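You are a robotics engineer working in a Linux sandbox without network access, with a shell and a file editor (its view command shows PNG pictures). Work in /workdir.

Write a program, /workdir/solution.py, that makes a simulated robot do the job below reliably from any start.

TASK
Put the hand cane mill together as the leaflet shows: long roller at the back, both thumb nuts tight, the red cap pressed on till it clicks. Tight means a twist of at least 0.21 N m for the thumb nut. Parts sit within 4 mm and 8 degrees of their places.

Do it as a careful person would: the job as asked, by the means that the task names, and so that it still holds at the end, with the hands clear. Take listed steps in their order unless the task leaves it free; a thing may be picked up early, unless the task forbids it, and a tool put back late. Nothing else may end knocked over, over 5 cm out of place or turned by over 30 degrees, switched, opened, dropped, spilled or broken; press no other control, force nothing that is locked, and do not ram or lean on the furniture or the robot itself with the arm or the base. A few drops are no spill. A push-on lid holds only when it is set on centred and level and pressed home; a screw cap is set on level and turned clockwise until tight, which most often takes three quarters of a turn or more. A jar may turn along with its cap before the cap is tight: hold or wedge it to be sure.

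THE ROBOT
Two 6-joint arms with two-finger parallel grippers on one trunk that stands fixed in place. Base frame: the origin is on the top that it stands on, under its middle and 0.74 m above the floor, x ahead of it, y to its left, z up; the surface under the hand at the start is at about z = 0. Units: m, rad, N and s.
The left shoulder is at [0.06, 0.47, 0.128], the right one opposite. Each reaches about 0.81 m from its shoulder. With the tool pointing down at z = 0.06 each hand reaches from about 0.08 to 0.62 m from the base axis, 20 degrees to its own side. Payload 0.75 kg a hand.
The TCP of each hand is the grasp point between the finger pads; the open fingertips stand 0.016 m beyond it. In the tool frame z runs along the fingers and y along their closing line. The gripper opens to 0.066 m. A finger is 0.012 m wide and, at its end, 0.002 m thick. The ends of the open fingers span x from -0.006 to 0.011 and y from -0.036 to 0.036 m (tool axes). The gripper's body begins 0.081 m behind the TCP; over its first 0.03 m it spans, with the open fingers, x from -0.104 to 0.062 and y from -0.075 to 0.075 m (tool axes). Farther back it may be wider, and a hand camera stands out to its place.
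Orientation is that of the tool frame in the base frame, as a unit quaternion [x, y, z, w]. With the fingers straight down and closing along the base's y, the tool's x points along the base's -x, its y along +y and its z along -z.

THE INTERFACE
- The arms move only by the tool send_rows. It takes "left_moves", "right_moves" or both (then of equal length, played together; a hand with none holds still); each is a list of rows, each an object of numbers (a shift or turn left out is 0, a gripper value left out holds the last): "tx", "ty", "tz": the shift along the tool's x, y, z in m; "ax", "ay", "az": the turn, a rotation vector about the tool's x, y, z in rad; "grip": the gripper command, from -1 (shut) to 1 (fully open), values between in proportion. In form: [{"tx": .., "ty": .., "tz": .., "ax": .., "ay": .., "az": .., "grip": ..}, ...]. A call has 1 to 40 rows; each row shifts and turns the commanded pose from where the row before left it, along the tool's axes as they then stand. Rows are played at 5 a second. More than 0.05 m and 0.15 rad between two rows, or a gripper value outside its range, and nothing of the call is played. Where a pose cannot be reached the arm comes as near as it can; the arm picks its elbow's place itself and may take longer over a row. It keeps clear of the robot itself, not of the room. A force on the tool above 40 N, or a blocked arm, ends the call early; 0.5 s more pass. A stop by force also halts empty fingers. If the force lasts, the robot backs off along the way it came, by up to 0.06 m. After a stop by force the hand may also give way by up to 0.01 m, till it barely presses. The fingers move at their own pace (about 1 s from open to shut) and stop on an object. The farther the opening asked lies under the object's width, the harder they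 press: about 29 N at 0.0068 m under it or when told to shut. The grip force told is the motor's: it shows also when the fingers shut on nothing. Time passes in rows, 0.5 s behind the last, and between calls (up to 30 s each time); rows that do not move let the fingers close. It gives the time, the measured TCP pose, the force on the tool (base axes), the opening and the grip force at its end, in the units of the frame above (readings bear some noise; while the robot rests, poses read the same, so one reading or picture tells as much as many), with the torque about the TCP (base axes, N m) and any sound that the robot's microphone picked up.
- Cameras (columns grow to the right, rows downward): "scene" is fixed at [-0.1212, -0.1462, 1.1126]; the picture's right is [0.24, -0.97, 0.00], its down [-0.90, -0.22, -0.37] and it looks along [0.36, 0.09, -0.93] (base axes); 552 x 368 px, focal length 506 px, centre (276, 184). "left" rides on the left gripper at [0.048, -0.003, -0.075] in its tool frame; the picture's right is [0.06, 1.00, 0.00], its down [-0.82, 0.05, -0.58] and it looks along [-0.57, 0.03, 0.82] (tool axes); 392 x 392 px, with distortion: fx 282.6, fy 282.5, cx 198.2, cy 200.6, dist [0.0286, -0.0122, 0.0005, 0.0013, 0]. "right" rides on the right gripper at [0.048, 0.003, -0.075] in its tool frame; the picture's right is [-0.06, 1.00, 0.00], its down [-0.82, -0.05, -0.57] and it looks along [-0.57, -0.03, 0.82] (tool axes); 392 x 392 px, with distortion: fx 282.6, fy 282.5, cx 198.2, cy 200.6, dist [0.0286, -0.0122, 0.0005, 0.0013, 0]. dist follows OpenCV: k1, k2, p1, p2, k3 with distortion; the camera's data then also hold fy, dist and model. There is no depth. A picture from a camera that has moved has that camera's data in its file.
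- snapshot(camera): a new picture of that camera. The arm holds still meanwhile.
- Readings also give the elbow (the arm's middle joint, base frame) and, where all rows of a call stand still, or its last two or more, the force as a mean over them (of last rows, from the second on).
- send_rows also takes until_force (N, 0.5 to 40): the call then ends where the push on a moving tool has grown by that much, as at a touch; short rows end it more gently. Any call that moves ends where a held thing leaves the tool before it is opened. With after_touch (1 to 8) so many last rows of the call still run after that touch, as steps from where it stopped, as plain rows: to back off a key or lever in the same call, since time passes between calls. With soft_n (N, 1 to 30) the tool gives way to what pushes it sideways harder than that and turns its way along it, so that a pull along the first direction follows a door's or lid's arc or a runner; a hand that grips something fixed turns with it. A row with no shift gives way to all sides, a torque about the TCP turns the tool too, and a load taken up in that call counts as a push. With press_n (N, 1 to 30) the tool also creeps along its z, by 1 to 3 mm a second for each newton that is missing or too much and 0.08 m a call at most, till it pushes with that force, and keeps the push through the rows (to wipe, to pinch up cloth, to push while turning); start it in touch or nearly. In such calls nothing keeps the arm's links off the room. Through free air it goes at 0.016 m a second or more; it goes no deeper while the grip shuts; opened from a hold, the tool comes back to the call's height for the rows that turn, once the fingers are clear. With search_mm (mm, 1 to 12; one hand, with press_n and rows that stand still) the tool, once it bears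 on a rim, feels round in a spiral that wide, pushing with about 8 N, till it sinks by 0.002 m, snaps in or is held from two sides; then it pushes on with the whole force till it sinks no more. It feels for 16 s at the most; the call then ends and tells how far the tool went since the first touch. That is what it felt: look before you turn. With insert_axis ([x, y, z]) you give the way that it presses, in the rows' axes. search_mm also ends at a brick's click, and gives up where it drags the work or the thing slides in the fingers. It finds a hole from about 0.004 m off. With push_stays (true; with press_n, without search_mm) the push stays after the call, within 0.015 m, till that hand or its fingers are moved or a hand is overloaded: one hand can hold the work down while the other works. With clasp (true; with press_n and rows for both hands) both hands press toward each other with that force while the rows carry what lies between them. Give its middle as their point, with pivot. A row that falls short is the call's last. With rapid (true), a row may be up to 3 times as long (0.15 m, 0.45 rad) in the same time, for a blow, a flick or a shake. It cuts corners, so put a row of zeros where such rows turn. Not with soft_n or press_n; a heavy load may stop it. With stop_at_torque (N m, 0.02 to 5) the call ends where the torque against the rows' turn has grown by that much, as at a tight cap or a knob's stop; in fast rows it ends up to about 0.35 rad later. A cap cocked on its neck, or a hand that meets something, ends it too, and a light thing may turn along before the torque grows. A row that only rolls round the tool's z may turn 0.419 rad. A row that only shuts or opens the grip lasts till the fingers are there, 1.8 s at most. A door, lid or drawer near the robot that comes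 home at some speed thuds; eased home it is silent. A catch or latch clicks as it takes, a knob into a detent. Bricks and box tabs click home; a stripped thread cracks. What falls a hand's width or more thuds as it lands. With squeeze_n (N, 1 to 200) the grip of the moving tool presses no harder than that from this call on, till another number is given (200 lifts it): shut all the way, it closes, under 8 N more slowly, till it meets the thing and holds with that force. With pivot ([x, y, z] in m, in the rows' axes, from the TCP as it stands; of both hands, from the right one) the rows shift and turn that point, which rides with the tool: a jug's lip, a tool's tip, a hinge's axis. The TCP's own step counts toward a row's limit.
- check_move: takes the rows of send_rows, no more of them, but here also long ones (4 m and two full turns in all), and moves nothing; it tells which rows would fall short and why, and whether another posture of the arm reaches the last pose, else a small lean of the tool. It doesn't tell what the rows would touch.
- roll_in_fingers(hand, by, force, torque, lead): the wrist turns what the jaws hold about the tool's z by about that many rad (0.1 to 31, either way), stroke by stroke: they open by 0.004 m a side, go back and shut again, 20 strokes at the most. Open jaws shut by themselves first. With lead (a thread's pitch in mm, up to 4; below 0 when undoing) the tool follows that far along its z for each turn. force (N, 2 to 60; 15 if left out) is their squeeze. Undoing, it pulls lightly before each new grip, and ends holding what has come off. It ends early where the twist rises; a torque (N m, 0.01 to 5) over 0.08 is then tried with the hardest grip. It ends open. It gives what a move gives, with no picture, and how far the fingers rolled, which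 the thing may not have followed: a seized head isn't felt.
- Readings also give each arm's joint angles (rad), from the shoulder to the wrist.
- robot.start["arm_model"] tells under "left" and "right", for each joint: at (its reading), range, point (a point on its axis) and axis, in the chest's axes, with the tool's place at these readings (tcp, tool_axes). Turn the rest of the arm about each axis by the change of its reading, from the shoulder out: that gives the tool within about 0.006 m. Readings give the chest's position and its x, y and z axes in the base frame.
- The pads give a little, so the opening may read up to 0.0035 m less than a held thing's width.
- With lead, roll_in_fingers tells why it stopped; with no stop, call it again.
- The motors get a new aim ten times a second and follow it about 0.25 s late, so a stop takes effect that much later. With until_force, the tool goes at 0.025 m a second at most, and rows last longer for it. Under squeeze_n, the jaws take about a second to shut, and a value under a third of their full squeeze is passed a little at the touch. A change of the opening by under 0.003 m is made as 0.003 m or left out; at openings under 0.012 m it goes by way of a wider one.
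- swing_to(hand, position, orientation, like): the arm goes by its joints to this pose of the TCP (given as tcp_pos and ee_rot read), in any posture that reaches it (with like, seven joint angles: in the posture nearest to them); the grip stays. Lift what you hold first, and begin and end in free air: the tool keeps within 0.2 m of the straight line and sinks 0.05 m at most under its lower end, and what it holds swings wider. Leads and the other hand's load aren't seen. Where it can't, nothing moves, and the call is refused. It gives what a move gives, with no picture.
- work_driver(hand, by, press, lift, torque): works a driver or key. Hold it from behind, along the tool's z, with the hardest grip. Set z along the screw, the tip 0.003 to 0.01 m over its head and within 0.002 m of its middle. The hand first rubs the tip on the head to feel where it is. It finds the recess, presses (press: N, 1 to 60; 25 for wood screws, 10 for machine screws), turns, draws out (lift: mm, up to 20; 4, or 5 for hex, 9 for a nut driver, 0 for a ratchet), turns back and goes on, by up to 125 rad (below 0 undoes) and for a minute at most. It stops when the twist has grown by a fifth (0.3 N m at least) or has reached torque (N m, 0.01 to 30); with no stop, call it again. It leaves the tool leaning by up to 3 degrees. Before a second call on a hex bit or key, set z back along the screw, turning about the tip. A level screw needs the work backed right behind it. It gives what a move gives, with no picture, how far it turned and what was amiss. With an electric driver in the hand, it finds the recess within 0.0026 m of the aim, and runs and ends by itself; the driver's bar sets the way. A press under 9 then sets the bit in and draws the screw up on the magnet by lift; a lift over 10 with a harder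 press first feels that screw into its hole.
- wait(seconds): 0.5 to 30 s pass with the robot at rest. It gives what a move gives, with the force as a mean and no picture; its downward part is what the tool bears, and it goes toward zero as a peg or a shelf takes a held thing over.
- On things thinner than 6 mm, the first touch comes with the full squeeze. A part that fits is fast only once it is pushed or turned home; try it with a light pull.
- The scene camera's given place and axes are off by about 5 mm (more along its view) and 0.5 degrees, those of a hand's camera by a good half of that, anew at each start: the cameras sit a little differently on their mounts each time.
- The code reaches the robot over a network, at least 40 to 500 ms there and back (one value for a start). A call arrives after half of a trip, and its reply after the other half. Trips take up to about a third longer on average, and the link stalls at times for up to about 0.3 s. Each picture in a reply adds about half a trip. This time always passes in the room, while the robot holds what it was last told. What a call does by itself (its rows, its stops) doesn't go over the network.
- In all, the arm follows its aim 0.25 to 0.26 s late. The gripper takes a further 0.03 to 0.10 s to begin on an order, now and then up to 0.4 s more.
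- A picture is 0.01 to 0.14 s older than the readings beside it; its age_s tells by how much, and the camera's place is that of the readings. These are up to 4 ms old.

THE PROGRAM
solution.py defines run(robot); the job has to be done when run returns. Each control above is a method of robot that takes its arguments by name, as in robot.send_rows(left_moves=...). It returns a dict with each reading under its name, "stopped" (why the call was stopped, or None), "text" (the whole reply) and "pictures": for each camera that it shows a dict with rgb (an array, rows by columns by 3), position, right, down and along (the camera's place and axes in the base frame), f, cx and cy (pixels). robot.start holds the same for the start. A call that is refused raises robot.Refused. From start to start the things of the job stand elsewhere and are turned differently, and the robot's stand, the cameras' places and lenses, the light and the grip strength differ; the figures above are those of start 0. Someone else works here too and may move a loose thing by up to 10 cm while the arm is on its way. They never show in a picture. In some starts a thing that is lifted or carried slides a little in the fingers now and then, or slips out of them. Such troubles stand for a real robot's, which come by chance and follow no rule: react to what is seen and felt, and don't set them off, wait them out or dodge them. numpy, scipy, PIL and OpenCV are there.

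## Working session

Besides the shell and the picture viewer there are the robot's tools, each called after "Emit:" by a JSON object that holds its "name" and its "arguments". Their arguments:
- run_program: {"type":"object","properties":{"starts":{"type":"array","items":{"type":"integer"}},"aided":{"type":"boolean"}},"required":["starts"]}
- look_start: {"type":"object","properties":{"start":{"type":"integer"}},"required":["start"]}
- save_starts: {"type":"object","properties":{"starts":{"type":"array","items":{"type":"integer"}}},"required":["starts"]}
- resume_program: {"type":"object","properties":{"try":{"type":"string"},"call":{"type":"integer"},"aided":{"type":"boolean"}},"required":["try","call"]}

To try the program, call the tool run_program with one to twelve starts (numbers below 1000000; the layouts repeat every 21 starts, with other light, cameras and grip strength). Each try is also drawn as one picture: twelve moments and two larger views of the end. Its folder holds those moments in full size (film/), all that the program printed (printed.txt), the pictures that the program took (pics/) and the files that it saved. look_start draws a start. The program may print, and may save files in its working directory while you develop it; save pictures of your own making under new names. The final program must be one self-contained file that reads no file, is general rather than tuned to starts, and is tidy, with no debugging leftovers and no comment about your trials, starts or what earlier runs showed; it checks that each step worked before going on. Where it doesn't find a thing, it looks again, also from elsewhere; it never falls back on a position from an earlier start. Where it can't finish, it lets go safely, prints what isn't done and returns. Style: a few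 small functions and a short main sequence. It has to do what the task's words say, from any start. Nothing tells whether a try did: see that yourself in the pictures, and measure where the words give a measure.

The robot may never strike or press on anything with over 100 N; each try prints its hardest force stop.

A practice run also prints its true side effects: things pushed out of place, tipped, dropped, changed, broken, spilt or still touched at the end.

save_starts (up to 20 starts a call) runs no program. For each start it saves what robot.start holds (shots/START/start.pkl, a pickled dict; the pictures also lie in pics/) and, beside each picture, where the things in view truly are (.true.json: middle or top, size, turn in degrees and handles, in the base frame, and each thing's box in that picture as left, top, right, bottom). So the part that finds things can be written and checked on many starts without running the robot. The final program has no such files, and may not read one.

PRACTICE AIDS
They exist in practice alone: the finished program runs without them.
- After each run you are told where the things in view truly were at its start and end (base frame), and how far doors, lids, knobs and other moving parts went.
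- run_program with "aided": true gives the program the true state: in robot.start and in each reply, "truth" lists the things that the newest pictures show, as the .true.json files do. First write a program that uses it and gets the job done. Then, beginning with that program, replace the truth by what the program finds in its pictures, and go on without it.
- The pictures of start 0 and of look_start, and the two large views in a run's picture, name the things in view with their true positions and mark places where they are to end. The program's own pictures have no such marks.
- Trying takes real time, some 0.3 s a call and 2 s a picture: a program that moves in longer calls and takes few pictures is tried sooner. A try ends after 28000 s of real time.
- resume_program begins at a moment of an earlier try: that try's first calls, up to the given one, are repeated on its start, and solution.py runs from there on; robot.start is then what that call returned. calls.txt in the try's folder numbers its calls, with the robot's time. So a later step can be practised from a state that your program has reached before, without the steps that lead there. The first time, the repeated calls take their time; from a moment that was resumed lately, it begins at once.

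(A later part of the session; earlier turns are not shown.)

```bash
cd /workdir; wc -l src/*.py dev/*.py; cat src/a_geometry.py src/b_shapes.py
```

```text
    87 src/a_geometry.py
   156 src/b_shapes.py
    81 src/c_parts.py
   181 src/d_vision.py
   181 src/e_arm.py
   160 src/f_bench.py
   186 src/g_finding.py
   101 src/h_explore.py
    90 src/i_plan.py
   168 src/j_hands.py
    13 dev/an1.py
    23 dev/an10.py
    17 dev/an11.py
    14 dev/an12.py
    10 dev/an13.py
    19 dev/an14.py
    23 dev/an15.py
    26 dev/an2.py
    37 dev/an20.py
    11 dev/an21.py
    24 dev/an22.py
    17 dev/an23.py
    31 dev/an3.py
    23 dev/an4.py
    15 dev/an5.py
    34 dev/an6.py
    21 dev/an7.py
    30 dev/an8.py
    45 dev/an9.py
    47 dev/base.py
    43 dev/dims.py
    34 dev/exp_nut.py
    41 dev/footcal.py
    17 dev/footcal2.py
    16 dev/footcal3.py
    32 dev/kin.py
    21 dev/lay.py
    81 dev/lib.py
    23 dev/m1.py
    26 dev/m2.py
    22 dev/m3.py
    34 dev/meas.py
    15 dev/mont.py
    21 dev/plantest.py
    16 dev/plot.py
    48 dev/proto.py
    38 dev/proto2.py
    13 dev/studs.py
    19 dev/sv.py
    14 dev/t1.py
     8 dev/t10.py
    16 dev/t11.py
     9 dev/t12.py
    18 dev/t13.py
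    29 dev/t14.py
     6 dev/t15.py
    10 dev/t16.py
     8 dev/t17.py
    15 dev/t18.py
    26 dev/t19.py
    35 dev/t2.py
     8 dev/t20.py
    17 dev/t21.py
    17 dev/t22.py
    12 dev/t23.py
    22 dev/t3.py
    18 dev/t4.py
    18 dev/t5.py
    16 dev/t6.py
    16 dev/t7.py
    39 dev/t8.py
    31 dev/t9.py
   250 dev/vis.py
  3089 total
"""Puts the hand cane mill together. Lengths are in mm, angles in rad, poses are 4 x 4 matrices."""
import copy
import itertools
from collections import namedtuple
from contextlib import contextmanager, suppress
from functools import cached_property, lru_cache

import cv2
import numpy as np
from scipy.optimize import least_squares, linear_sum_assignment
from scipy.spatial import ConvexHull
from scipy.spatial.transform import Rotation

DEG = np.pi / 180
inv, norm = np.linalg.inv, np.linalg.norm


class Trouble(Exception):
    """A step did not go as planned."""


class Lost(Trouble):
    """A thing is not where it was."""

    def __init__(self, thing):
        super().__init__('the %s is not where it was' % thing.name)
        self.thing = thing


# ---------------------------------------------------------------- poses

def frame(shift=(0, 0, 0), turn=(0, 0, 0)):
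    pose = np.eye(4)
    pose[:3, :3] = cv2.Rodrigues(np.array(turn, float))[0]
    pose[:3, 3] = shift
    return pose


def spin(angle, at=(0, 0, 0)):
    return frame(at, (0, 0, angle))


def turns(pose, step, end=360):
    return [pose @ spin(angle * DEG) for angle in np.arange(0, end, step)]


def above(pose, height):
    return frame((0, 0, height)) @ pose


def apply(pose, points):
    return np.asarray(points) @ pose[:3, :3].T + pose[:3, 3]


def nudge(step):
    return frame(step[:3], step[3:])


def gap(a, b):
    """The shift and turn, in a's axes, that lead from pose a to pose b."""
    step = inv(a) @ b
    return np.r_[step[:3, 3], Rotation.from_matrix(step[:3, :3]).as_rotvec()]


def wrap(angle, period=2 * np.pi):
    return (angle + period / 2) % period - period / 2


def yaw_of(pose):
    return np.arctan2(pose[1, 0] - pose[0, 1], pose[0, 0] + pose[1, 1])


def tilt_of(pose):
    return np.arccos(np.clip(pose[2, 2], -1, 1))


def length(vectors):
    return np.sqrt(np.einsum('...i,...i', vectors, vectors))


def unit(vectors):
    return vectors / (length(vectors)[..., None] + 1e-12)


def tool_axes(heading, lean):
    """Fingers down, leaning toward the heading, closing across it; the camera is on the rear side."""
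    return spin(heading) @ frame(turn=(0, np.pi - lean, 0))


# ---------------------------------------------------------------- shapes

ANY, DARK, LIGHT, GREEN, BRASS, RED, UNSEEN = range(7)
COLOUR_STEPS = np.array([[0, 0, 0], [-.58, -.58, -.58], [.58, .58, .58], [-1, 1.2, -.2], [.8, .4, -1.2],
                         [1.2, -.8, -.4]], np.float32)


def bounds(points):
    middle = (points.min(0) + points.max(0)) / 2
    return middle, norm(points - middle, axis=1).max()


class Solid:
    """A convex body. Its cue tells how its colour differs from what lies behind it."""

    def __init__(self, points, cue=ANY):
        self.points, self.cue = np.array(points, float), cue
        hull = ConvexHull(self.points)
        self.planes = np.unique(hull.equations.round(5), axis=0)
        faces, edges = hull.equations[:, :3], []
        for i, k in itertools.product(range(len(faces)), range(3)):
            j = hull.neighbors[i, k]
            if j > i and faces[i] @ faces[j] < 0.9999:
                a, b = self.points[np.delete(hull.simplices[i], k)]
                forward = np.cross(faces[i], faces[j]) @ (b - a) > 0
                edges.append([a, b, faces[i], faces[j]] if forward else [b, a, faces[i], faces[j]])
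        self.edges = np.array(edges)
        self.middle, self.radius = bounds(self.points)

    def moved(self, pose):
        twin = copy.copy(self)
        twin.points, twin.middle, twin.planes = apply(pose, self.points), apply(pose, self.middle), self.planes @ inv(pose)
        twin.edges = self.edges @ pose[:3, :3].T + np.outer([1, 1, 0, 0], pose[:3, 3])
        return twin

    def contour(self, eye):
        """The edges that bound the body as seen from the eye, all running the same way round."""
        front = ((eye - self.edges[:, :1]) * self.edges[:, 2:]).sum(2) > 0
        return np.concatenate([self.edges[front[:, 0] & ~front[:, 1], :2],
                               self.edges[front[:, 1] & ~front[:, 0], 1::-1]])

    def hides(self, eye, points, pad):
        rate = (points - eye) @ self.planes[:, :3].T + 1e-9
        cross = (pad - self.planes @ np.r_[eye, 1]) / rate
        return np.where(rate < 0, cross, 0).max(1).clip(0) < np.where(rate > 0, cross, 1).min(1).clip(None, 1)

    def distance(self, points):
        return (points @ self.planes[:, :3].T + self.planes[:, 3]).max(1)


class Shape:
    """Solids, with marks on them (closed lines such as the mouths of holes) and skins that only give contours."""

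    def __init__(self, *solids, marks=(), skins=()):
        self.solids, self.marks, self.skins = solids, marks, skins
        self.drawn = [solid for solid in (*solids, *skins) if solid.cue != UNSEEN]
        self.points = np.vstack([solid.points for solid in solids])
        self.middle, self.radius = bounds(self.points)
        self.height, self.core = self.points[:, 2].max(), max(solids, key=lambda solid: solid.radius).middle

    @cached_property
    def cloud(self):
        """Points along all edges, a few millimetres apart."""
        points = np.vstack([np.linspace(a, b, int(norm(b - a) / 4) + 2)
                            for solid in self.solids for a, b in solid.edges[:, :2]])
        return points[np.unique(np.round(points / 3), axis=0, return_index=True)[1]]

    def hides(self, eye, points, pad):
        hidden, rays = np.zeros(len(points), bool), unit(points - eye)
        for solid in self.solids:
            ahead = solid.middle - eye
            near = ~hidden & (ahead @ ahead - (rays @ ahead) ** 2 < (solid.radius + 1) ** 2)
            if near.any():
                hidden[near] = solid.hides(eye, points[near], pad)
        return hidden

    def distance(self, points):
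        return np.min([solid.distance(points) for solid in self.solids], 0)

    def outline(self, eye, step):
        """Points on the edges that show from the eye, with their directions and cues."""
        lines = [(solid.contour(eye), solid.cue) for solid in self.drawn]
        solid_count = sum(len(ends) for ends, _ in lines)
        lines += [(np.stack([loop, np.roll(loop, -1, 0)], 1), cue) for loop, cue in self.marks]
        ends = np.concatenate([ends for ends, _ in lines])
        cues = np.concatenate([np.full(len(ends), cue) for ends, cue in lines])
        run = ends[:, 1] - ends[:, 0]
        reached = np.cumsum(norm(run, axis=1))
        marks = np.arange(step / 2, reached[-1], step)
        i = np.searchsorted(reached, marks)
        along = unit(run[i])
        points = ends[i, 1] - along * (reached[i] - marks)[:, None]
        beside = points + 0.2 * unit(np.cross(points - eye, along))
        inner = (i < solid_count) & self.hides(eye, 3 * beside - 2 * eye, 0)
        shown = ~self.hides(eye, np.where((i < solid_count)[:, None], beside, points), -0.1)
        return points[shown], along[shown], np.where(inner, ANY, cues[i])[shown]


def merged(parts):
    """One shape made of several, given as (shape, pose)."""
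    return Shape(*[solid.moved(pose) for shape, pose in parts for solid in shape.solids],
                 marks=[(apply(pose, loop), cue) for shape, pose in parts for loop, cue in shape.marks],
                 skins=[skin.moved(pose) for shape, pose in parts for skin in shape.skins])


def circle(radius, z, x=0, y=0, sides=40):
    angles = np.arange(sides) * 2 * np.pi / sides
    return np.c_[x + radius * np.cos(angles), y + radius * np.sin(angles), np.full(sides, z)]


def square(side, z):
    return np.array([[1, 1, 0], [-1, 1, 0], [-1, -1, 0], [1, -1, 0]]) * side / 2 + [0, 0, z]


def rod(*rings, at=(0, 0), cue=ANY):
    """A round body through rings given as (radius, height)."""
    return Solid(np.vstack([circle(radius, z, *at) for radius, z in rings]), cue)


def box(xs, ys, zs, cue=ANY):
    return Solid(list(itertools.product(xs, ys, zs)), cue)


FINGER = [(-1.7, 8.2, -0.06, 1.65, 16.1), (-14.8, 15.4, 3.6, 17.6, -20), (-26, 21, 6.6, 32, -50), (-16, 16, 9, 38, -81)]


def fingers(width, sections=FINGER):
    """Both fingers, from their cross-sections: the spans in x and y at each z."""
    return [Solid([(x, side * (width / 2 + y), z) for *spans, z in sections
                   for x, y in itertools.product(spans[:2], spans[2:])], DARK) for side in (-1, 1)]


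HAND_BODY = (box((-30, 30), (-75, 75), (-108, -81)), box((30, 62), (-13, 13), (-100, -72)),
             box((-114, -30), (-23, 23), (-142, -98)), box((-42, 25), (-35, 35), (-235, -108)))
UPPER_ARM = Shape(box((-25, 30), (-35, 35), (130, 330)), box((-25, 90), (-45, 45), (265, 335)))
FOREARM = Shape(box((-28, 28), (-40, 40), (0, 320)))


@lru_cache
def hand(width):
    return Shape(*fingers(width), *HAND_BODY)


def clearance(movers, obstacles):
    """The least distance between two sets of (shape, pose), up to 30; the table counts too."""
    least = 30
    for shape, pose in movers:
        corners, back = apply(pose, shape.points), inv(pose)
        least = min(least, corners[:, 2].min() + 8)
        for other, place in obstacles:
            if shape.distance(apply(back @ place, other.middle[None]))[0] < other.radius + least:
                least = min(least, shape.distance(apply(back @ place, other.cloud)).min(),
                            other.distance(apply(inv(place), corners)).min())
    return least
```

```bash
cd /workdir; cat src/c_parts.py src/d_vision.py
```

```text
# ---------------------------------------------------------------- the mill's parts

FLOOR = 30
BEARINGS = [(0, 22.6), (-39.85, -0.45), (39.85, -0.45)]
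STUDS = [(-105.3, 11.25), (105.3, 11.25)]
CUP_SEAT = (0, -33)
PLATE_Y = 11.4


def roller(top, *extra):
    return Shape(rod((6.5, 0), (7.5, 1), (7.5, 17)), rod((21.3, 17), (22, 17.7), (22, 73.7), (21.3, 74.4)),
                 rod((7.5, 74.4), (7.5, 86.5)), Solid(np.r_[square(9.9, 86.5), square(9.9, top - 1), square(8, top)]), *extra,
                 marks=[(circle(21.3, 74.4), ANY), (circle(21.3, 17), ANY)])


def gear(top):
    flank = [(18, 2.7), (20.5, 2.6), (23, 2.1), (25.9, 0.8)]
    tooth = [(r, -w, 11.8) for r, w in flank] + [(r, w, 11.8) for r, w in flank[::-1]]
    teeth = np.vstack([apply(spin(k * 30 * DEG), tooth) for k in range(12)])
    blades = [box((18, 25.5), (-0.8, 0.8), (0, 11.8), UNSEEN).moved(spin(k * 30 * DEG)) for k in range(12)]
    return Shape(rod((18, 0), (18, 11.8), cue=UNSEEN), rod((13, 11.8), (13, top)), *blades,
                 marks=[(teeth, ANY), (square(10.5, top), DARK)])


SHAPES = {
    'foot': Shape(box((-134.9, 134.9), (-60.9, 60.9), (3.6, FLOOR), UNSEEN),
                  *[box((-134.9, 134.9), (y * 56.2, y * 60.9), (FLOOR, 35), UNSEEN) for y in (-1, 1)],
                  *[box((x * 130.2, x * 134.9), (-60.9, 60.9), (FLOOR, 35), UNSEEN) for x in (-1, 1)],
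                  *[rod((3.9, FLOOR), (3.9, 120), (2.9, 121), at=stud) for stud in STUDS],
                  skins=[box((-134.9, 134.9), (-60.9, 60.9), (3.6, 35), GREEN)],
                  marks=[(circle(11.3, FLOOR, *at), DARK) for at in BEARINGS]
                  + [(circle(17.2, FLOOR, *CUP_SEAT), DARK)]),
    'bush': Shape(rod((10.2, 0), (11, .8), (11, 13.5), cue=BRASS), rod((16, 13.5), (16, 21.9), (15.4, 22.5), cue=BRASS),
                  marks=[(circle(8.6, 22.5), ANY)]),
    'cup': Shape(rod((14, 0), (16, 2), (16, 29.3), (15.3, 30)), marks=[(circle(12.9, 30), DARK)]),
    'short roller': roller(104),
    'long roller': roller(128.5, rod((3.4, 128.5), (3.4, 137), (1.8, 139.3))),
    'spacer': Shape(rod((11, 0), (11, 69)), marks=[(circle(11, 69), LIGHT), (circle(5, 69), DARK)]),
    'plate': Shape(box((-123, 123), (-27, 27), (0, 8), GREEN),
                   marks=[(circle(8.1, 8, x, y - PLATE_Y), ANY) for x, y in BEARINGS]
                   + [(circle(4.5, 8, x, y - PLATE_Y), ANY) for x, y in STUDS]),
    'nut': Shape(rod((11, 0), (11, 6), cue=DARK), rod((15.9, 6), (15.9, 16), cue=DARK),
                 marks=[(circle(4, 16), DARK), (circle(15.8, 16), DARK)]),
    'gear': gear(15),
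    'drive gear': gear(24),
    'crank': Shape(rod((14, 0), (14, 16), cue=GREEN), box((-7.5, 7.5), (0, 86), (0, 6.5), GREEN),
                   rod((7.3, 6.5), (10.8, 14), (10.8, 58), (7.9, 63), at=(0, 76.5), cue=BRASS),
                   marks=[(square(10.4, 16), DARK)]),
    'cap': Shape(rod((10, 0), (10, 14), (7.5, 17), cue=RED)),
    'rack': Shape(box((-118, 118), (-29, 29), (0, 19), BRASS), marks=[(circle(8.6, 19, x), DARK) for x in (-82, 0, 82)]),
    'leaflet': Shape(Solid([(x, y, z) for x, z in ((0, 0), (140, 275), (170, 0)) for y in (-210, 210)], UNSEEN),
                     marks=[(np.array([(-1, 210, 0), (-1, -210, 0), (139, -210, 275), (139, 210, 275)]), ANY)]),
    'wall': Shape(box((0, 100), (-800, 800), (0, 600))),
    'unexplored': Shape(box((-100, 800), (-800, 800), (0, 135))),
}

# How a part is held: its width there, how far down the fingertips go, the hand's headings, and whether on flats.
Hold = namedtuple('Hold', 'width tips headings flats', defaults=(range(0, 360, 15), False))
HOLDS = {'cup': Hold(32, 19), 'bush': Hold(32, 16), 'spacer': Hold(22, 48), 'nut': Hold(32, 6), 'cap': Hold(20, 4),
         'short roller': Hold(10, 90, (0, 180, 90, 270), True), 'long roller': Hold(10, 108, (0, 180, 90, 270), True),
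         'plate': Hold(54, 1, (0, 180), True), 'gear': Hold(52, 2.5, range(0, 360, 30)), 'drive gear': Hold(26, 14.5),
         'crank': Hold(28, 8, (0, 180, 15, 195, -15, 165, 30, 210, -30, 150))}
ROLLERS = 'short roller', 'long roller'

# How a thing is found: how many there are, its tint, the height that it stands at, and its turns in degrees.
Kind = namedtuple('Kind', 'count tint height turns')
ROUND, ANY_TURN = [0], np.arange(0, 360, 7.5)
KINDS = {'leaflet': Kind(1, ANY, 0, range(-30, 31, 4)), 'foot': Kind(1, GREEN, 0, ANY_TURN),
         'plate': Kind(1, GREEN, 14, ANY_TURN), 'rack': Kind(1, BRASS, 0, ANY_TURN[:24]),
         'crank': Kind(1, GREEN, 0, ANY_TURN), 'drive gear': Kind(1, BRASS, 0, [0, 10, 20]),
         'bush': Kind(3, BRASS, 0, ROUND), 'cap': Kind(1, RED, 0, ROUND), 'nut': Kind(2, ANY, 0, ROUND),
         'gear': Kind(2, ANY, 0, [0, 10, 20]), 'cup': Kind(1, ANY, 0, ROUND), 'spacer': Kind(2, ANY, 0, ROUND),
         'long roller': Kind(1, ANY, 0, ROUND), 'short roller': Kind(2, ANY, 0, ROUND)}
MAY_LIE = {'spacer'}, {*ROLLERS}
RACK_FLOOR = 7

# A roller's flutes help to tell it from other things, though not to fix its place.
FLUTES = [(np.array([point, point + [0, 0, 45]]), ANY) for point in circle(22.1, 23, sides=8)]
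LOOKS = SHAPES | {name: Shape(*SHAPES[name].solids, marks=SHAPES[name].marks + FLUTES) for name in ROLLERS}


# ---------------------------------------------------------------- fitting shapes to pictures

FAINT = 0.06
Fit = namedtuple('Fit', 'pose quality count')


def camera_pose(picture):
    axes = np.array([picture['right'], picture['down'], picture['along']]).T
    return frame(np.array(picture['position']) * 1000, Rotation.from_matrix(axes).as_rotvec())


class View:
    """A picture, the pose of its camera, and the robot's parts, as (shape, pose), that may hide things in it."""

    def __init__(self, picture, camera, screens=()):
        self.image = picture['rgb'].astype(np.float32) / 255
        self.size = np.array(self.image.shape[1::-1])
        self.focal = np.array([picture['f'], picture.get('fy', picture['f'])])
        self.centre = np.array([picture['cx'], picture['cy']]) - 0.5
        self.dist = np.array(picture.get('dist', np.zeros(5)), float)
        self.camera, self.screens = camera, [(shape, inv(camera) @ pose) for shape, pose in screens]
        self.arm = self.angles = self.blur = self.field = None

    def pixels(self, points):
        local = apply(inv(self.camera), points)
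        x, y = np.moveaxis(local[..., :2] / np.maximum(local[..., 2:], 1), -1, 0)
        r2, (k1, k2, p1, p2, _) = np.minimum(x * x + y * y, 1.5), self.dist
        gain = 1 + k1 * r2 + k2 * r2 * r2
        return np.stack([x * gain + 2 * p1 * x * y + p2 * (r2 + 2 * x * x),
                         y * gain + 2 * p2 * x * y + p1 * (r2 + 2 * y * y)], -1) * self.focal + self.centre

    def rays(self, pixels):
        flat = cv2.undistortPoints(((np.reshape(pixels, (-1, 1, 2)) - self.centre) / self.focal), np.eye(3), self.dist)
        return unit(np.c_[flat[:, 0], np.ones(len(flat))] @ self.camera[:3, :3].T)

    def frames(self, points):
        pixels = self.pixels(points)
        return ((pixels > 2) & (pixels < self.size - 3)).all(1) & (apply(inv(self.camera), points)[:, 2] > 20)

    def sees(self, points, screens=()):
        eye, seen = self.camera[:3, 3], self.frames(points)
        for shape, pose in [*[(shape, self.camera @ pose) for shape, pose in self.screens], *screens]:
            back = inv(pose)
            seen[seen] = ~shape.hides(apply(back, eye), apply(back, points[seen] + 2 * unit(eye - points[seen])), 0.7)
        return seen

    def outline(self, shape, pose, spacing):
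        """The shape's edge points, so many pixels apart: places, inward directions, inward pixel normals, cues."""
        eye = self.camera[:3, 3]
        points, along, cues = shape.outline(apply(inv(pose), eye), spacing * norm(apply(pose, shape.middle) - eye) / self.focal[0])
        points, along = apply(pose, points), along @ pose[:3, :3].T
        normals = unit(self.pixels(points + 0.1 * along) - self.pixels(points))[:, ::-1] * [1, -1]
        return points, unit(np.cross(along, points - eye)), normals, cues

    def edges(self, shape, pose, screens=(), spacing=3):
        """The part of the outline that shows: places, inward directions, pixels, inward pixel normals, cues."""
        points, inward, normals, cues = self.outline(shape, pose, spacing)
        seen = self.sees(points, screens)
        return points[seen], inward[seen], self.pixels(points[seen]), normals[seen], cues[seen]

    def sample(self, pixels):
        pixels = pixels.astype(np.float32)
        return cv2.remap(self.image, pixels[..., 0], pixels[..., 1], cv2.INTER_LINEAR, borderMode=cv2.BORDER_REPLICATE)

    def contrast(self, pixels, normals, cues, span):
        """The colour step of the right kind at each offset along the normals."""
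        line = pixels[:, None] + np.arange(-span - 2, span + 3)[:, None] * normals[:, None]
        side = (normals[:, ::-1] * [1, -1])[:, None]
        colours = sum(self.sample(line + k * side) for k in (-1, 0, 1)) / 3
        steps = (colours[:, 2:] - colours[:, :-2]) / (colours.mean((1, 2)) + 0.1)[:, None, None]
        return np.where(cues[:, None] > 0, (steps * COLOUR_STEPS[cues][:, None]).sum(2).clip(0), norm(steps, axis=2))

    def clear_of(self, screens):
        """1 at the pixels that are well clear of the robot's parts and the screens, else 0."""
        pixels = np.mgrid[:self.size[1]:3, :self.size[0]:3][::-1].transpose(1, 2, 0) + 1.0
        far = self.camera[:3, 3] + 2000 * self.rays(pixels.clip(3, self.size - 4))
        return cv2.erode(cv2.resize(np.uint8(self.sees(far, screens)).reshape(pixels.shape[:2]), self.size), np.ones((7, 7)))

    @cached_property
    def free(self):
        return self.clear_of(())

    def without(self, screens):
        """The same view with no edges where the screens are."""
        twin = copy.copy(self)
        twin.free, twin.blur = self.clear_of(screens), None
        return twin

    def directions(self, blur):
        """For each pixel and cue, the direction of the edge there as x and y; without a cue, its angle is doubled."""
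        if blur != self.blur:
            soft = np.log(cv2.GaussianBlur(self.image, (0, 0), 0.8) + 0.06)
            steps = cv2.Sobel(soft, -1, 1, 0, scale=0.25) + 1j * cv2.Sobel(soft, -1, 0, 1, scale=0.25)
            signed = steps @ unit(COLOUR_STEPS[1:]).T
            energy = length(abs(steps))[..., None] ** 2
            layers = np.dstack([(steps ** 2).sum(2, keepdims=True) / (energy + FAINT ** 2),
                                signed * abs(signed) / (0.93 * abs(signed) ** 2 + 0.07 * energy + FAINT ** 2)])
            layers = cv2.GaussianBlur((layers * self.free[..., None]).astype(np.complex64).view(np.float32), (0, 0), blur)
            layers[[0, -1]] = layers[:, [0, -1]] = 0
            self.blur, self.field = blur, (127 * layers).astype(np.int8).reshape(*layers.shape[:2], -1, 2)
        return self.field

    def support(self, pixels, normals, cues, blur):
        """Up to 1 where the picture has edges of the given kinds and directions; about 0 on chance ones."""
        x, y = np.moveaxis(np.clip(pixels + 0.5, 0, self.size - 1).astype(int), -1, 0)
        wanted = (normals @ [1, 1j]) ** np.where(cues > 0, 1, 2) / 127
        found = self.directions(blur)[y, x, cues]
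        return found[..., 0] * wanted.real + found[..., 1] * wanted.imag

    @cached_property
    def tints(self):
        """For each of the tints, the pixels that have it, with small holes filled."""
        soft = np.log(cv2.GaussianBlur(self.image, (0, 0), 1.3) + 0.03)
        return {tint: cv2.morphologyEx(np.uint8(soft @ COLOUR_STEPS[tint] > least) * self.free, cv2.MORPH_CLOSE, np.ones((19, 19)))
                for tint, least in ((GREEN, 0.25), (BRASS, 0.45), (RED, 0.9))}

    def nearest_edges(self, pixels, normals, cues, span):
        """Offsets of the likeliest edges along the normals, and weights from 0 to 1."""
        contrast = self.contrast(pixels, normals, cues, span)
        a, b, c = contrast[:, :-2], contrast[:, 1:-1], contrast[:, 2:]
        offsets = np.arange(-span, span + 1) + np.clip(0.5 * (a - c) / np.minimum(a - 2 * b + c, -1e-6), -0.5, 0.5)
        strength = b * ((b >= a) & (b > c))
        best = np.arange(len(b)), (np.sqrt(strength) * np.exp(-0.8 * (offsets / span) ** 2)).argmax(1)
        return offsets[best], np.clip((strength[best] - 0.04) / 0.1, 0, 1)


def search(view, shape, pose, moves, count, screens=()):
    """The poses, among moves @ pose, at which the shape's outline meets the most edges."""
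    points, _, _, normals, cues = view.edges(shape, pose, screens, 5)
    if len(points) < 8:
        return [pose]
    moved = points @ moves[:, :3, :3].transpose(0, 2, 1) + moves[:, None, :3, 3]
    scores = view.support(view.pixels(moved), normals, cues, 1).mean(1)
    return moves[np.argsort(-scores)[:count]] @ pose


def slide(view, shape, pose, span, screens=()):
    """Shifts the pose across the picture to where its outline meets the most edges."""
    points, _, pixels, normals, cues = view.edges(shape, pose, screens, 4)
    if len(points) < 10:
        return pose
    reach = int(1.42 * span) + 1
    support = cv2.GaussianBlur(np.tanh(5 * view.contrast(pixels, normals, cues, reach)), (7, 1), 1)
    shifts = np.mgrid[-span:span + 1, -span:span + 1].reshape(2, -1).T
    columns = np.round(normals @ shifts.T).astype(int) + reach + 1
    score = np.take_along_axis(support, columns, 1).mean(0) - 0.03 * (norm(shifts, axis=1) / span) ** 2
    was, now = view.rays([pixels.mean(0), pixels.mean(0) + shifts[score.argmax()]])
    return frame((now - was) * norm(points.mean(0) - view.camera[:3, 3])) @ pose


def fit(views, shape, guess, sigma, about=None, start=None, spans=(5, 3, 2, 2), screens=()):
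    """Fits a shape's edges to the views. The guess holds within sigma (three shifts and turns of frame about)."""
    about = frame(guess[:3, 3]) if about is None else about
    grip, pose = inv(guess) @ about, guess if start is None else start
    prior = np.diag(1 / np.array(sigma, float) ** 2)
    for span in spans:
        here, rows = pose @ grip, []
        for view in views:
            points, inward, pixels, normals, cues = view.edges(shape, pose, screens)
            if len(points):
                offsets, weights = view.nearest_edges(pixels, normals, cues, span)
                gain = ((view.pixels(points + 0.1 * inward) - pixels) * normals).sum(1) / 0.1
                pull = gain[:, None] * inward @ here[:3, :3]
                rows.append(np.c_[pull, np.cross(apply(inv(here), points), pull), offsets, weights, 0.6 + 0.2 * abs(gain)])
        if sum(map(len, rows)) < 10:
            return Fit(pose, 0, 0)
        rows, step = np.vstack(rows), np.zeros(6)
        slopes, (offsets, weights, slack) = rows[:, :6], rows[:, 6:].T
        for scale in np.array([0.6, 0.35, 0.25, 0.25]) * span:
            trust = 0.25 * weights / (scale + (offsets - slopes @ step) ** 2 / scale) ** 2
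            step = np.linalg.solve(slopes.T @ (trust[:, None] * slopes) + prior,
                                   slopes.T @ (trust * offsets) - prior @ gap(about, here))
        pose = here @ nudge(step) @ inv(grip)
    return Fit(pose, np.mean(weights * (abs(offsets - slopes @ step) < slack)), len(rows))


def refit(view, shape, guess, span, sigma, screens):
    """Fits a shape to one view, in which it may be up to span pixels from the guess."""
    return fit([view], shape, guess, sigma, start=slide(view, shape, guess, span, screens), screens=screens)
```

```bash
cd /workdir; cat src/e_arm.py src/f_bench.py
```

```text
# ---------------------------------------------------------------- arms

LINKS = np.array([[0, 0, 0], [60, 0, 300], [0, 0, 300], [0, 0, 0], [0, 0, 0], [0, 0, 200]])
AXES = np.eye(3)[[2, 1, 1, 2, 1, 2]]
LOWEST = np.array([-2.9, -1.7, 0.42, -2.9, 0.3, -2.9])
HIGHEST = np.array([2.9, 1.15, 2.95, 2.9, 2.14, 2.9])
OPEN = 66
PAD = np.array([3, 0, 13])


def swivel(turn):
    """A turn about the tool's x and y that leaves the fingertips where they are."""
    return frame(PAD, (*turn, 0)) @ frame(-PAD)


class Arm:
    """One arm. Its poses are true ones; the offsets of its joint readings and their friction are allowed for."""

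    def __init__(self, robot, side):
        self.robot, self.side = robot, side
        self.shoulder = np.array([60, 470 if side == 'left' else -470, 128])
        self.zero, self.shift, self.way = np.zeros(6), np.zeros(3), np.ones(6)
        self.read(robot.start)
        self.aim, self.drift = self.pose, np.zeros(6)
        self.mount = inv(self.pose) @ camera_pose(robot.start['pictures'][side])
        self.held = self.grasp = self.first_grasp = None

    def chain(self, angles):
        """The frames of the six joints, and of the tool."""
        poses = [frame(self.shoulder)]
        for angle, axis, link in zip(angles, AXES, LINKS):
            poses.append(poses[-1] @ frame(turn=axis * angle))
            poses[-1][:3, 3] += poses[-1][:3, :3] @ link
        return poses

    def forward(self, angles):
        return self.chain(angles)[-1]

    def solve(self, pose):
        """Joint angles for a tool pose, elbow up; None beyond the arm's length."""
        wrist = pose[:3, 3] - LINKS[5, 2] * pose[:3, 2] - self.shoulder
        upper, fore, kink = norm(LINKS[1]), LINKS[2, 2], np.arctan2(LINKS[1, 0], LINKS[1, 2])
        cosine = (wrist @ wrist - upper ** 2 - fore ** 2) / (2 * upper * fore)
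        if abs(cosine) > 1:
            return None
        bend, waist = np.arccos(cosine), np.arctan2(wrist[1], wrist[0])
        lift = np.arctan2(norm(wrist[:2]), wrist[2]) - np.arctan2(fore * np.sin(bend), upper + fore * cosine) - kink
        rest = inv(spin(waist) @ frame(turn=(0, lift + bend + kink, 0))) @ pose
        return np.array([waist, lift, bend + kink, np.arctan2(rest[1, 2], rest[0, 2]), tilt_of(rest),
                         np.arctan2(rest[2, 1], -rest[2, 0])])

    def base_room(self, pose):
        """How far the hand is from the zone round the arm's own base that the robot keeps it out of."""
        points = apply(pose, [(0, 39, -94), (0, -39, -94), (0, 31, -33), (0, -31, -33)]) - [*self.shoulder[:2], 52]
        return (norm(np.maximum(points, [-np.inf, -np.inf, 0]), axis=1) - [152, 152, 142, 142]).min()

    def reaches(self, pose, margin=0):
        angles = self.solve(pose)
        return (angles is not None and ((angles > LOWEST + margin) & (angles < HIGHEST - margin)).all()
                and self.base_room(pose) > 0)

    @property
    def joints(self):
        return self.angles + self.zero

    @property
    def pose(self):
        return self.forward(self.joints)

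    @property
    def load(self):
        """The pose of the thing in the fingers."""
        return self.pose @ self.grasp

    @property
    def lowest(self):
        return min(apply(pose, shape.points)[:, 2].min() for shape, pose in self.bodies(self.joints))

    def camera(self, angles, errors):
        """Where the camera is at the given readings if joints, shoulder and camera are off by further errors."""
        return frame(errors[6:9]) @ self.forward(angles + self.zero + errors[:6]) @ swivel(errors[9:]) @ self.mount

    def correct(self, errors):
        self.zero, self.mount = self.zero + errors[:6], swivel(errors[9:]) @ self.mount
        self.shift, self.shoulder, self.aim = self.shift + errors[6:9], self.shoulder + errors[6:9], frame(errors[6:9]) @ self.aim

    def read(self, reply):
        pose = frame(np.array(reply[self.side + '_tcp_pos']) * 1000 + self.shift,
                     Rotation.from_quat(reply[self.side + '_ee_rot']).as_rotvec())
        self.angles = self.solve(pose)
        self.width = reply[self.side + '_grip_width'] * 1000
        self.force, self.twist = np.array(reply[self.side + '_contact_force']), -reply[self.side + '_torque'][2]
        self.reply = reply

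    def lag(self, angles, way):
        """How far each joint's aim must lead the joint to move it the given way, against weight and friction."""
        poses = self.chain(angles)
        elbow, wrist, tool = (apply(inv(poses[1]), poses[k][:3, 3])[0] / 1000 for k in (2, 3, 6))
        load = 0.9 * elbow + wrist + 0.5 * tool
        sag = np.array([0, -23 * load, -16 * (wrist + 0.5 * tool - 1.5 * elbow), 0, -20 * (tool - wrist), 0])
        friction = np.array([2.3, 4 + 12 * abs(load), 8, 4, 4.5, 3])
        return (sag + way * friction) / 1000 + self.drift

    def send(self, aims, **options):
        """Plays rows through the given aims of the tool. False if the robot stopped short."""
        rows = []
        for aim in aims:
            step = np.round(gap(self.aim, aim) * [.001, .001, .001, 1, 1, 1], 8)
            rows.append(dict(zip(('tx', 'ty', 'tz', 'ax', 'ay', 'az'), map(float, step))))
            self.aim = aim
        for first in range(0, len(rows), 40):
            self.read(self.robot.send_rows(**{self.side + '_moves': rows[first:first + 40]}, **options))
            if self.reply['stopped'] or 'out of reach' in self.reply['text']:
                self.rezero()
                return False
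        return True

    def rezero(self):
        """Gives the robot a known aim that leaves the arm where it is."""
        self.aim, self.drift = self.forward(self.angles + self.lag(self.angles, 0) - self.drift), np.zeros(6)
        self.read(self.robot.swing_to(hand=self.side, position=((self.aim[:3, 3] - self.shift) / 1000).tolist(),
                                      orientation=Rotation.from_matrix(self.aim[:3, :3]).as_quat().tolist(),
                                      like=self.reply[self.side + '_joint angles']))

    def follow(self, path, pace=30, free=True):
        """Moves through joint angles at about pace mm a row. In free air it learns from where it ends."""
        here, lead, aims = self.joints, self.solve(self.aim) - self.angles, []
        moved = np.zeros(6, bool)
        for there in path:
            change = there - here
            rows = int(max(norm(gap(self.forward(here), self.forward(there))[:3]) / pace,
                           abs(change).sum() / (0.004 * pace))) + 1
            turning = (change * self.way > 4e-4) | (abs(change) > 15e-4)
            moved |= turning
            self.way = np.where(turning, np.sign(change), self.way)
            for k in range(1, rows + 1):
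                angles = np.where(moved, here + change * k / rows - self.zero, self.angles)
                aims.append(self.forward(angles + np.where(moved, self.lag(angles, self.way), lead)))
            here = there
        done = self.send(aims + 2 * aims[-1:])
        if free and not done:
            raise Trouble('the %s arm stopped short' % self.side)
        if free:
            self.drift += 0.4 * moved * (self.solve(self.aim) - self.angles - self.lag(self.angles, self.way))

    def line(self, goal, start=None):
        """Joint angles along the straight way to a pose."""
        start = self.pose if start is None else start
        step = gap(start, goal)
        count = int(max(norm(step[:3]) / 15, norm(step[3:]) / 0.1)) + 1
        path = [self.solve(start @ nudge(step * k / count)) for k in range(1, count + 1)]
        if any(angles is None for angles in path):
            raise Trouble('a pose is out of reach')
        return path

    def move(self, goal, pace=8, free=True):
        self.follow(self.line(goal), pace, free)

    def roll(self, by, step, **options):
        """Turns the wrist alone, clockwise as seen from behind it. False if the robot stopped short."""
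        count = int(abs(by) / step) + 1
        return self.send([self.aim @ spin(by * k / count) for k in range(1, count + 1)], **options)

    def grip(self, width, **options):
        row = {'grip': float(np.clip(2 * width / OPEN - 1, -1, 1))}
        self.read(self.robot.send_rows(**{self.side + '_moves': [row]}, **options))

    def bodies(self, angles, width=None):
        """The arm's links and its load as (shape, pose)."""
        poses = self.chain(angles)
        parts = [(hand(round(width or self.width)), poses[6]), (UPPER_ARM, poses[2] @ frame(-LINKS[1])),
                 (FOREARM, poses[3] @ frame(-LINKS[2]))]
        return parts + [(self.held.shape, poses[6] @ self.grasp)] if self.held else parts

    def look(self):
        picture = self.robot.snapshot(camera=self.side)['pictures'][self.side]
        view = View(picture, self.pose @ self.mount, [(Shape(*fingers(self.width)), self.pose)])
        view.arm, view.angles = self, self.angles
        return view


# ---------------------------------------------------------------- the bench: what stands where, and moving over it

FIXTURES = [(Shape(rod((60, 0), (60, 75)), rod((35, 75), (35, 600))), frame()),
            *[(Shape(rod((105, 0), (105, 12)), rod((70, 12), (70, 150))), frame((60, y, 0))) for y in (-470, 470)]]


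class Thing:
    def __init__(self, name, pose):
        self.name, self.pose = name, pose
        self.known = self.fitted = False

    @property
    def shape(self):
        return SHAPES[self.name]

    @property
    def middle(self):
        return apply(self.pose, self.shape.core)

    @property
    def top(self):
        return apply(self.pose, self.shape.points)[:, 2].max()

    @property
    def lying(self):
        return tilt_of(self.pose) > 1


class Bench:
    def __init__(self, robot):
        self.robot = robot
        self.arms = [Arm(robot, 'left'), Arm(robot, 'right')]
        self.things = []

    @property
    def foot(self):
        return next(thing for thing in self.things if thing.name == 'foot')

    def other(self, arm):
        return self.arms[arm is self.arms[0]]

    def nearest(self, point):
        return min(self.arms, key=lambda arm: norm(arm.shoulder - point))

    def loose(self, name=None):
        """The parts, or those of one name, that are not yet on the mill."""
        return [thing for thing in self.things if thing.name in HOLDS and not thing.fitted and name in (None, thing.name)]

    def missing(self, name):
        return KINDS[name].count - sum(thing.name == name for thing in self.things)

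    def standing(self, *omit):
        """All things that no hand holds, as (shape, pose)."""
        omit += tuple(arm.held for arm in self.arms)
        return [(thing.shape, thing.pose) for thing in self.things if thing not in omit]

    def obstacles(self, arm, *omit):
        other = self.other(arm)
        return self.standing(*omit) + FIXTURES + other.bodies(other.joints)

    def room(self, arm, path, obstacles):
        """The least clearance on the way from where the arm is through a list of joint angles."""
        least = 30
        for a, b in zip([arm.joints, *path], path):
            for angles in np.linspace(a, b, int(abs(b - a) @ [30, 30, 20, 10, 10, 5]) + 2)[1:]:
                least = min(least, clearance(arm.bodies(angles), obstacles), arm.base_room(arm.forward(angles)) + 20)
        return least

    def routes(self, arm, goal):
        """Ways to a pose, the shortest first; the longer ones pass over the tallest of the loose things."""
        start, end, lowest = arm.pose, arm.solve(goal), 0
        if norm((goal - start)[:2, 3]) < 100:
            yield [end]
        else:
            lowest = start[2, 3] - arm.lowest + 15 + max((thing.top for thing in self.loose() if thing is not arm.held), default=0)
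        for tucked, z in itertools.product((None, 300), sorted({max(z, lowest) for z in (130, 190, 250, 320, 400)})):
            yield [raised(arm, start, z), raised(arm, start, z, tucked), raised(arm, goal, z, tucked), raised(arm, goal, z), end]

    def travel(self, arm, goal):
        """Takes the tool to a pose in free air, over whatever is in the way."""
        if not arm.reaches(goal):
            raise Trouble('a pose is out of reach')
        obstacles = self.obstacles(arm)
        needed = min(20, *(clearance(arm.bodies(angles), obstacles) - 2 for angles in (arm.joints, arm.solve(goal))))
        for route in self.routes(arm, goal):
            if self.room(arm, route, obstacles) >= needed:
                return arm.follow(route, 25 if arm.held else 35)
        raise Trouble('no free way for the %s arm' % arm.side)

    def lift(self, arm, z):
        """Raises a hand till it and its load are above a height."""
        if arm.lowest < z - 5:
            arm.follow([raised(arm, arm.pose, arm.pose[2, 3] + rise) for rise in np.linspace(0, z - arm.lowest, 6)[1:]], 15, False)

    def park(self, arm):
        side = np.sign(arm.shoulder[1])
        rest = frame((270, 540 * side, 310)) @ tool_axes(0.3 * side, 0)
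        if norm(gap(arm.pose, rest)[:3]) > 30:
            self.travel(arm, rest)

    def mill(self, *omit):
        """The foot and what has been put on it, as one shape."""
        return merged([(thing.shape, inv(self.foot.pose) @ thing.pose) for thing in self.things
                       if (thing.fitted or thing is self.foot) and thing not in omit])

    def move_mill(self, pose):
        shift = pose @ inv(self.foot.pose)
        for thing in self.things:
            if thing.fitted or thing is self.foot:
                thing.pose = shift @ thing.pose


def raised(arm, pose, z, radius=None):
    """Joint angles that hold the tool at height z or more over a pose, drawn in to a radius or as its reach asks."""
    pose, outward = above(pose, max(0, z - pose[2, 3])), (pose[:3, 3] - arm.shoulder) * [1, 1, 0]
    for pull in np.arange(max(0, norm(outward) - (radius or np.inf)), 400, 15):
        if arm.reaches(frame(-pull * unit(outward)) @ pose):
            return arm.solve(frame(-pull * unit(outward)) @ pose)
    return arm.solve(frame(arm.shoulder + [0, 0, z - 128] + 300 * unit(outward)) @ tool_axes(bearing(arm, pose[:3, 3]), 0.3))


def bearing(arm, point):
    return np.arctan2(point[1] - arm.shoulder[1], point[0] - arm.shoulder[0])


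def viewpoint(arm, target, distance, heading, slant):
    """The tool pose from which the hand's camera sees the target in the middle, looking slant off the vertical."""
    pose = tool_axes(heading, slant - 35 * DEG)
    camera = pose @ arm.mount
    return frame(target - distance * camera[:3, 2] - camera[:3, 3]) @ pose


def viewpoints(bench, arm, target, distances):
    """Free poses for looking at a point, the handiest first."""
    for aside, distance, slant in itertools.product((0, -.6, .6, -1.3, 1.3), distances, (.45, .2, .75, .95)):
        goal = viewpoint(arm, np.array(target), distance, bearing(arm, target) + aside, slant)
        if arm.reaches(goal, 0.03) and clearance(arm.bodies(arm.solve(goal)), bench.obstacles(arm)) > 25:
            yield goal


def varied(arm, goals, count):
    """Those of the goals whose joint angles are as unlike each other as can be."""
    goals = list(goals)
    angles, chosen = np.reshape([arm.solve(goal) for goal in goals], (-1, 6)) * [2, 1, 1, 1, 1, .3], [0][:len(goals)]
    while len(chosen) < min(count, len(goals)):
        chosen.append(norm(angles[:, None] - angles[chosen], axis=2).min(1).argmax())
    return [goals[i] for i in sorted(chosen, key=lambda i: angles[i, 5])]


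def tour(bench, arm, goals):
    """Pictures from those of the poses that the arm can get to."""
    bench.park(bench.other(arm))
    views = []
    for goal in goals:
        with suppress(Trouble):
            bench.travel(arm, goal)
            views.append(arm.look())
    return views
```

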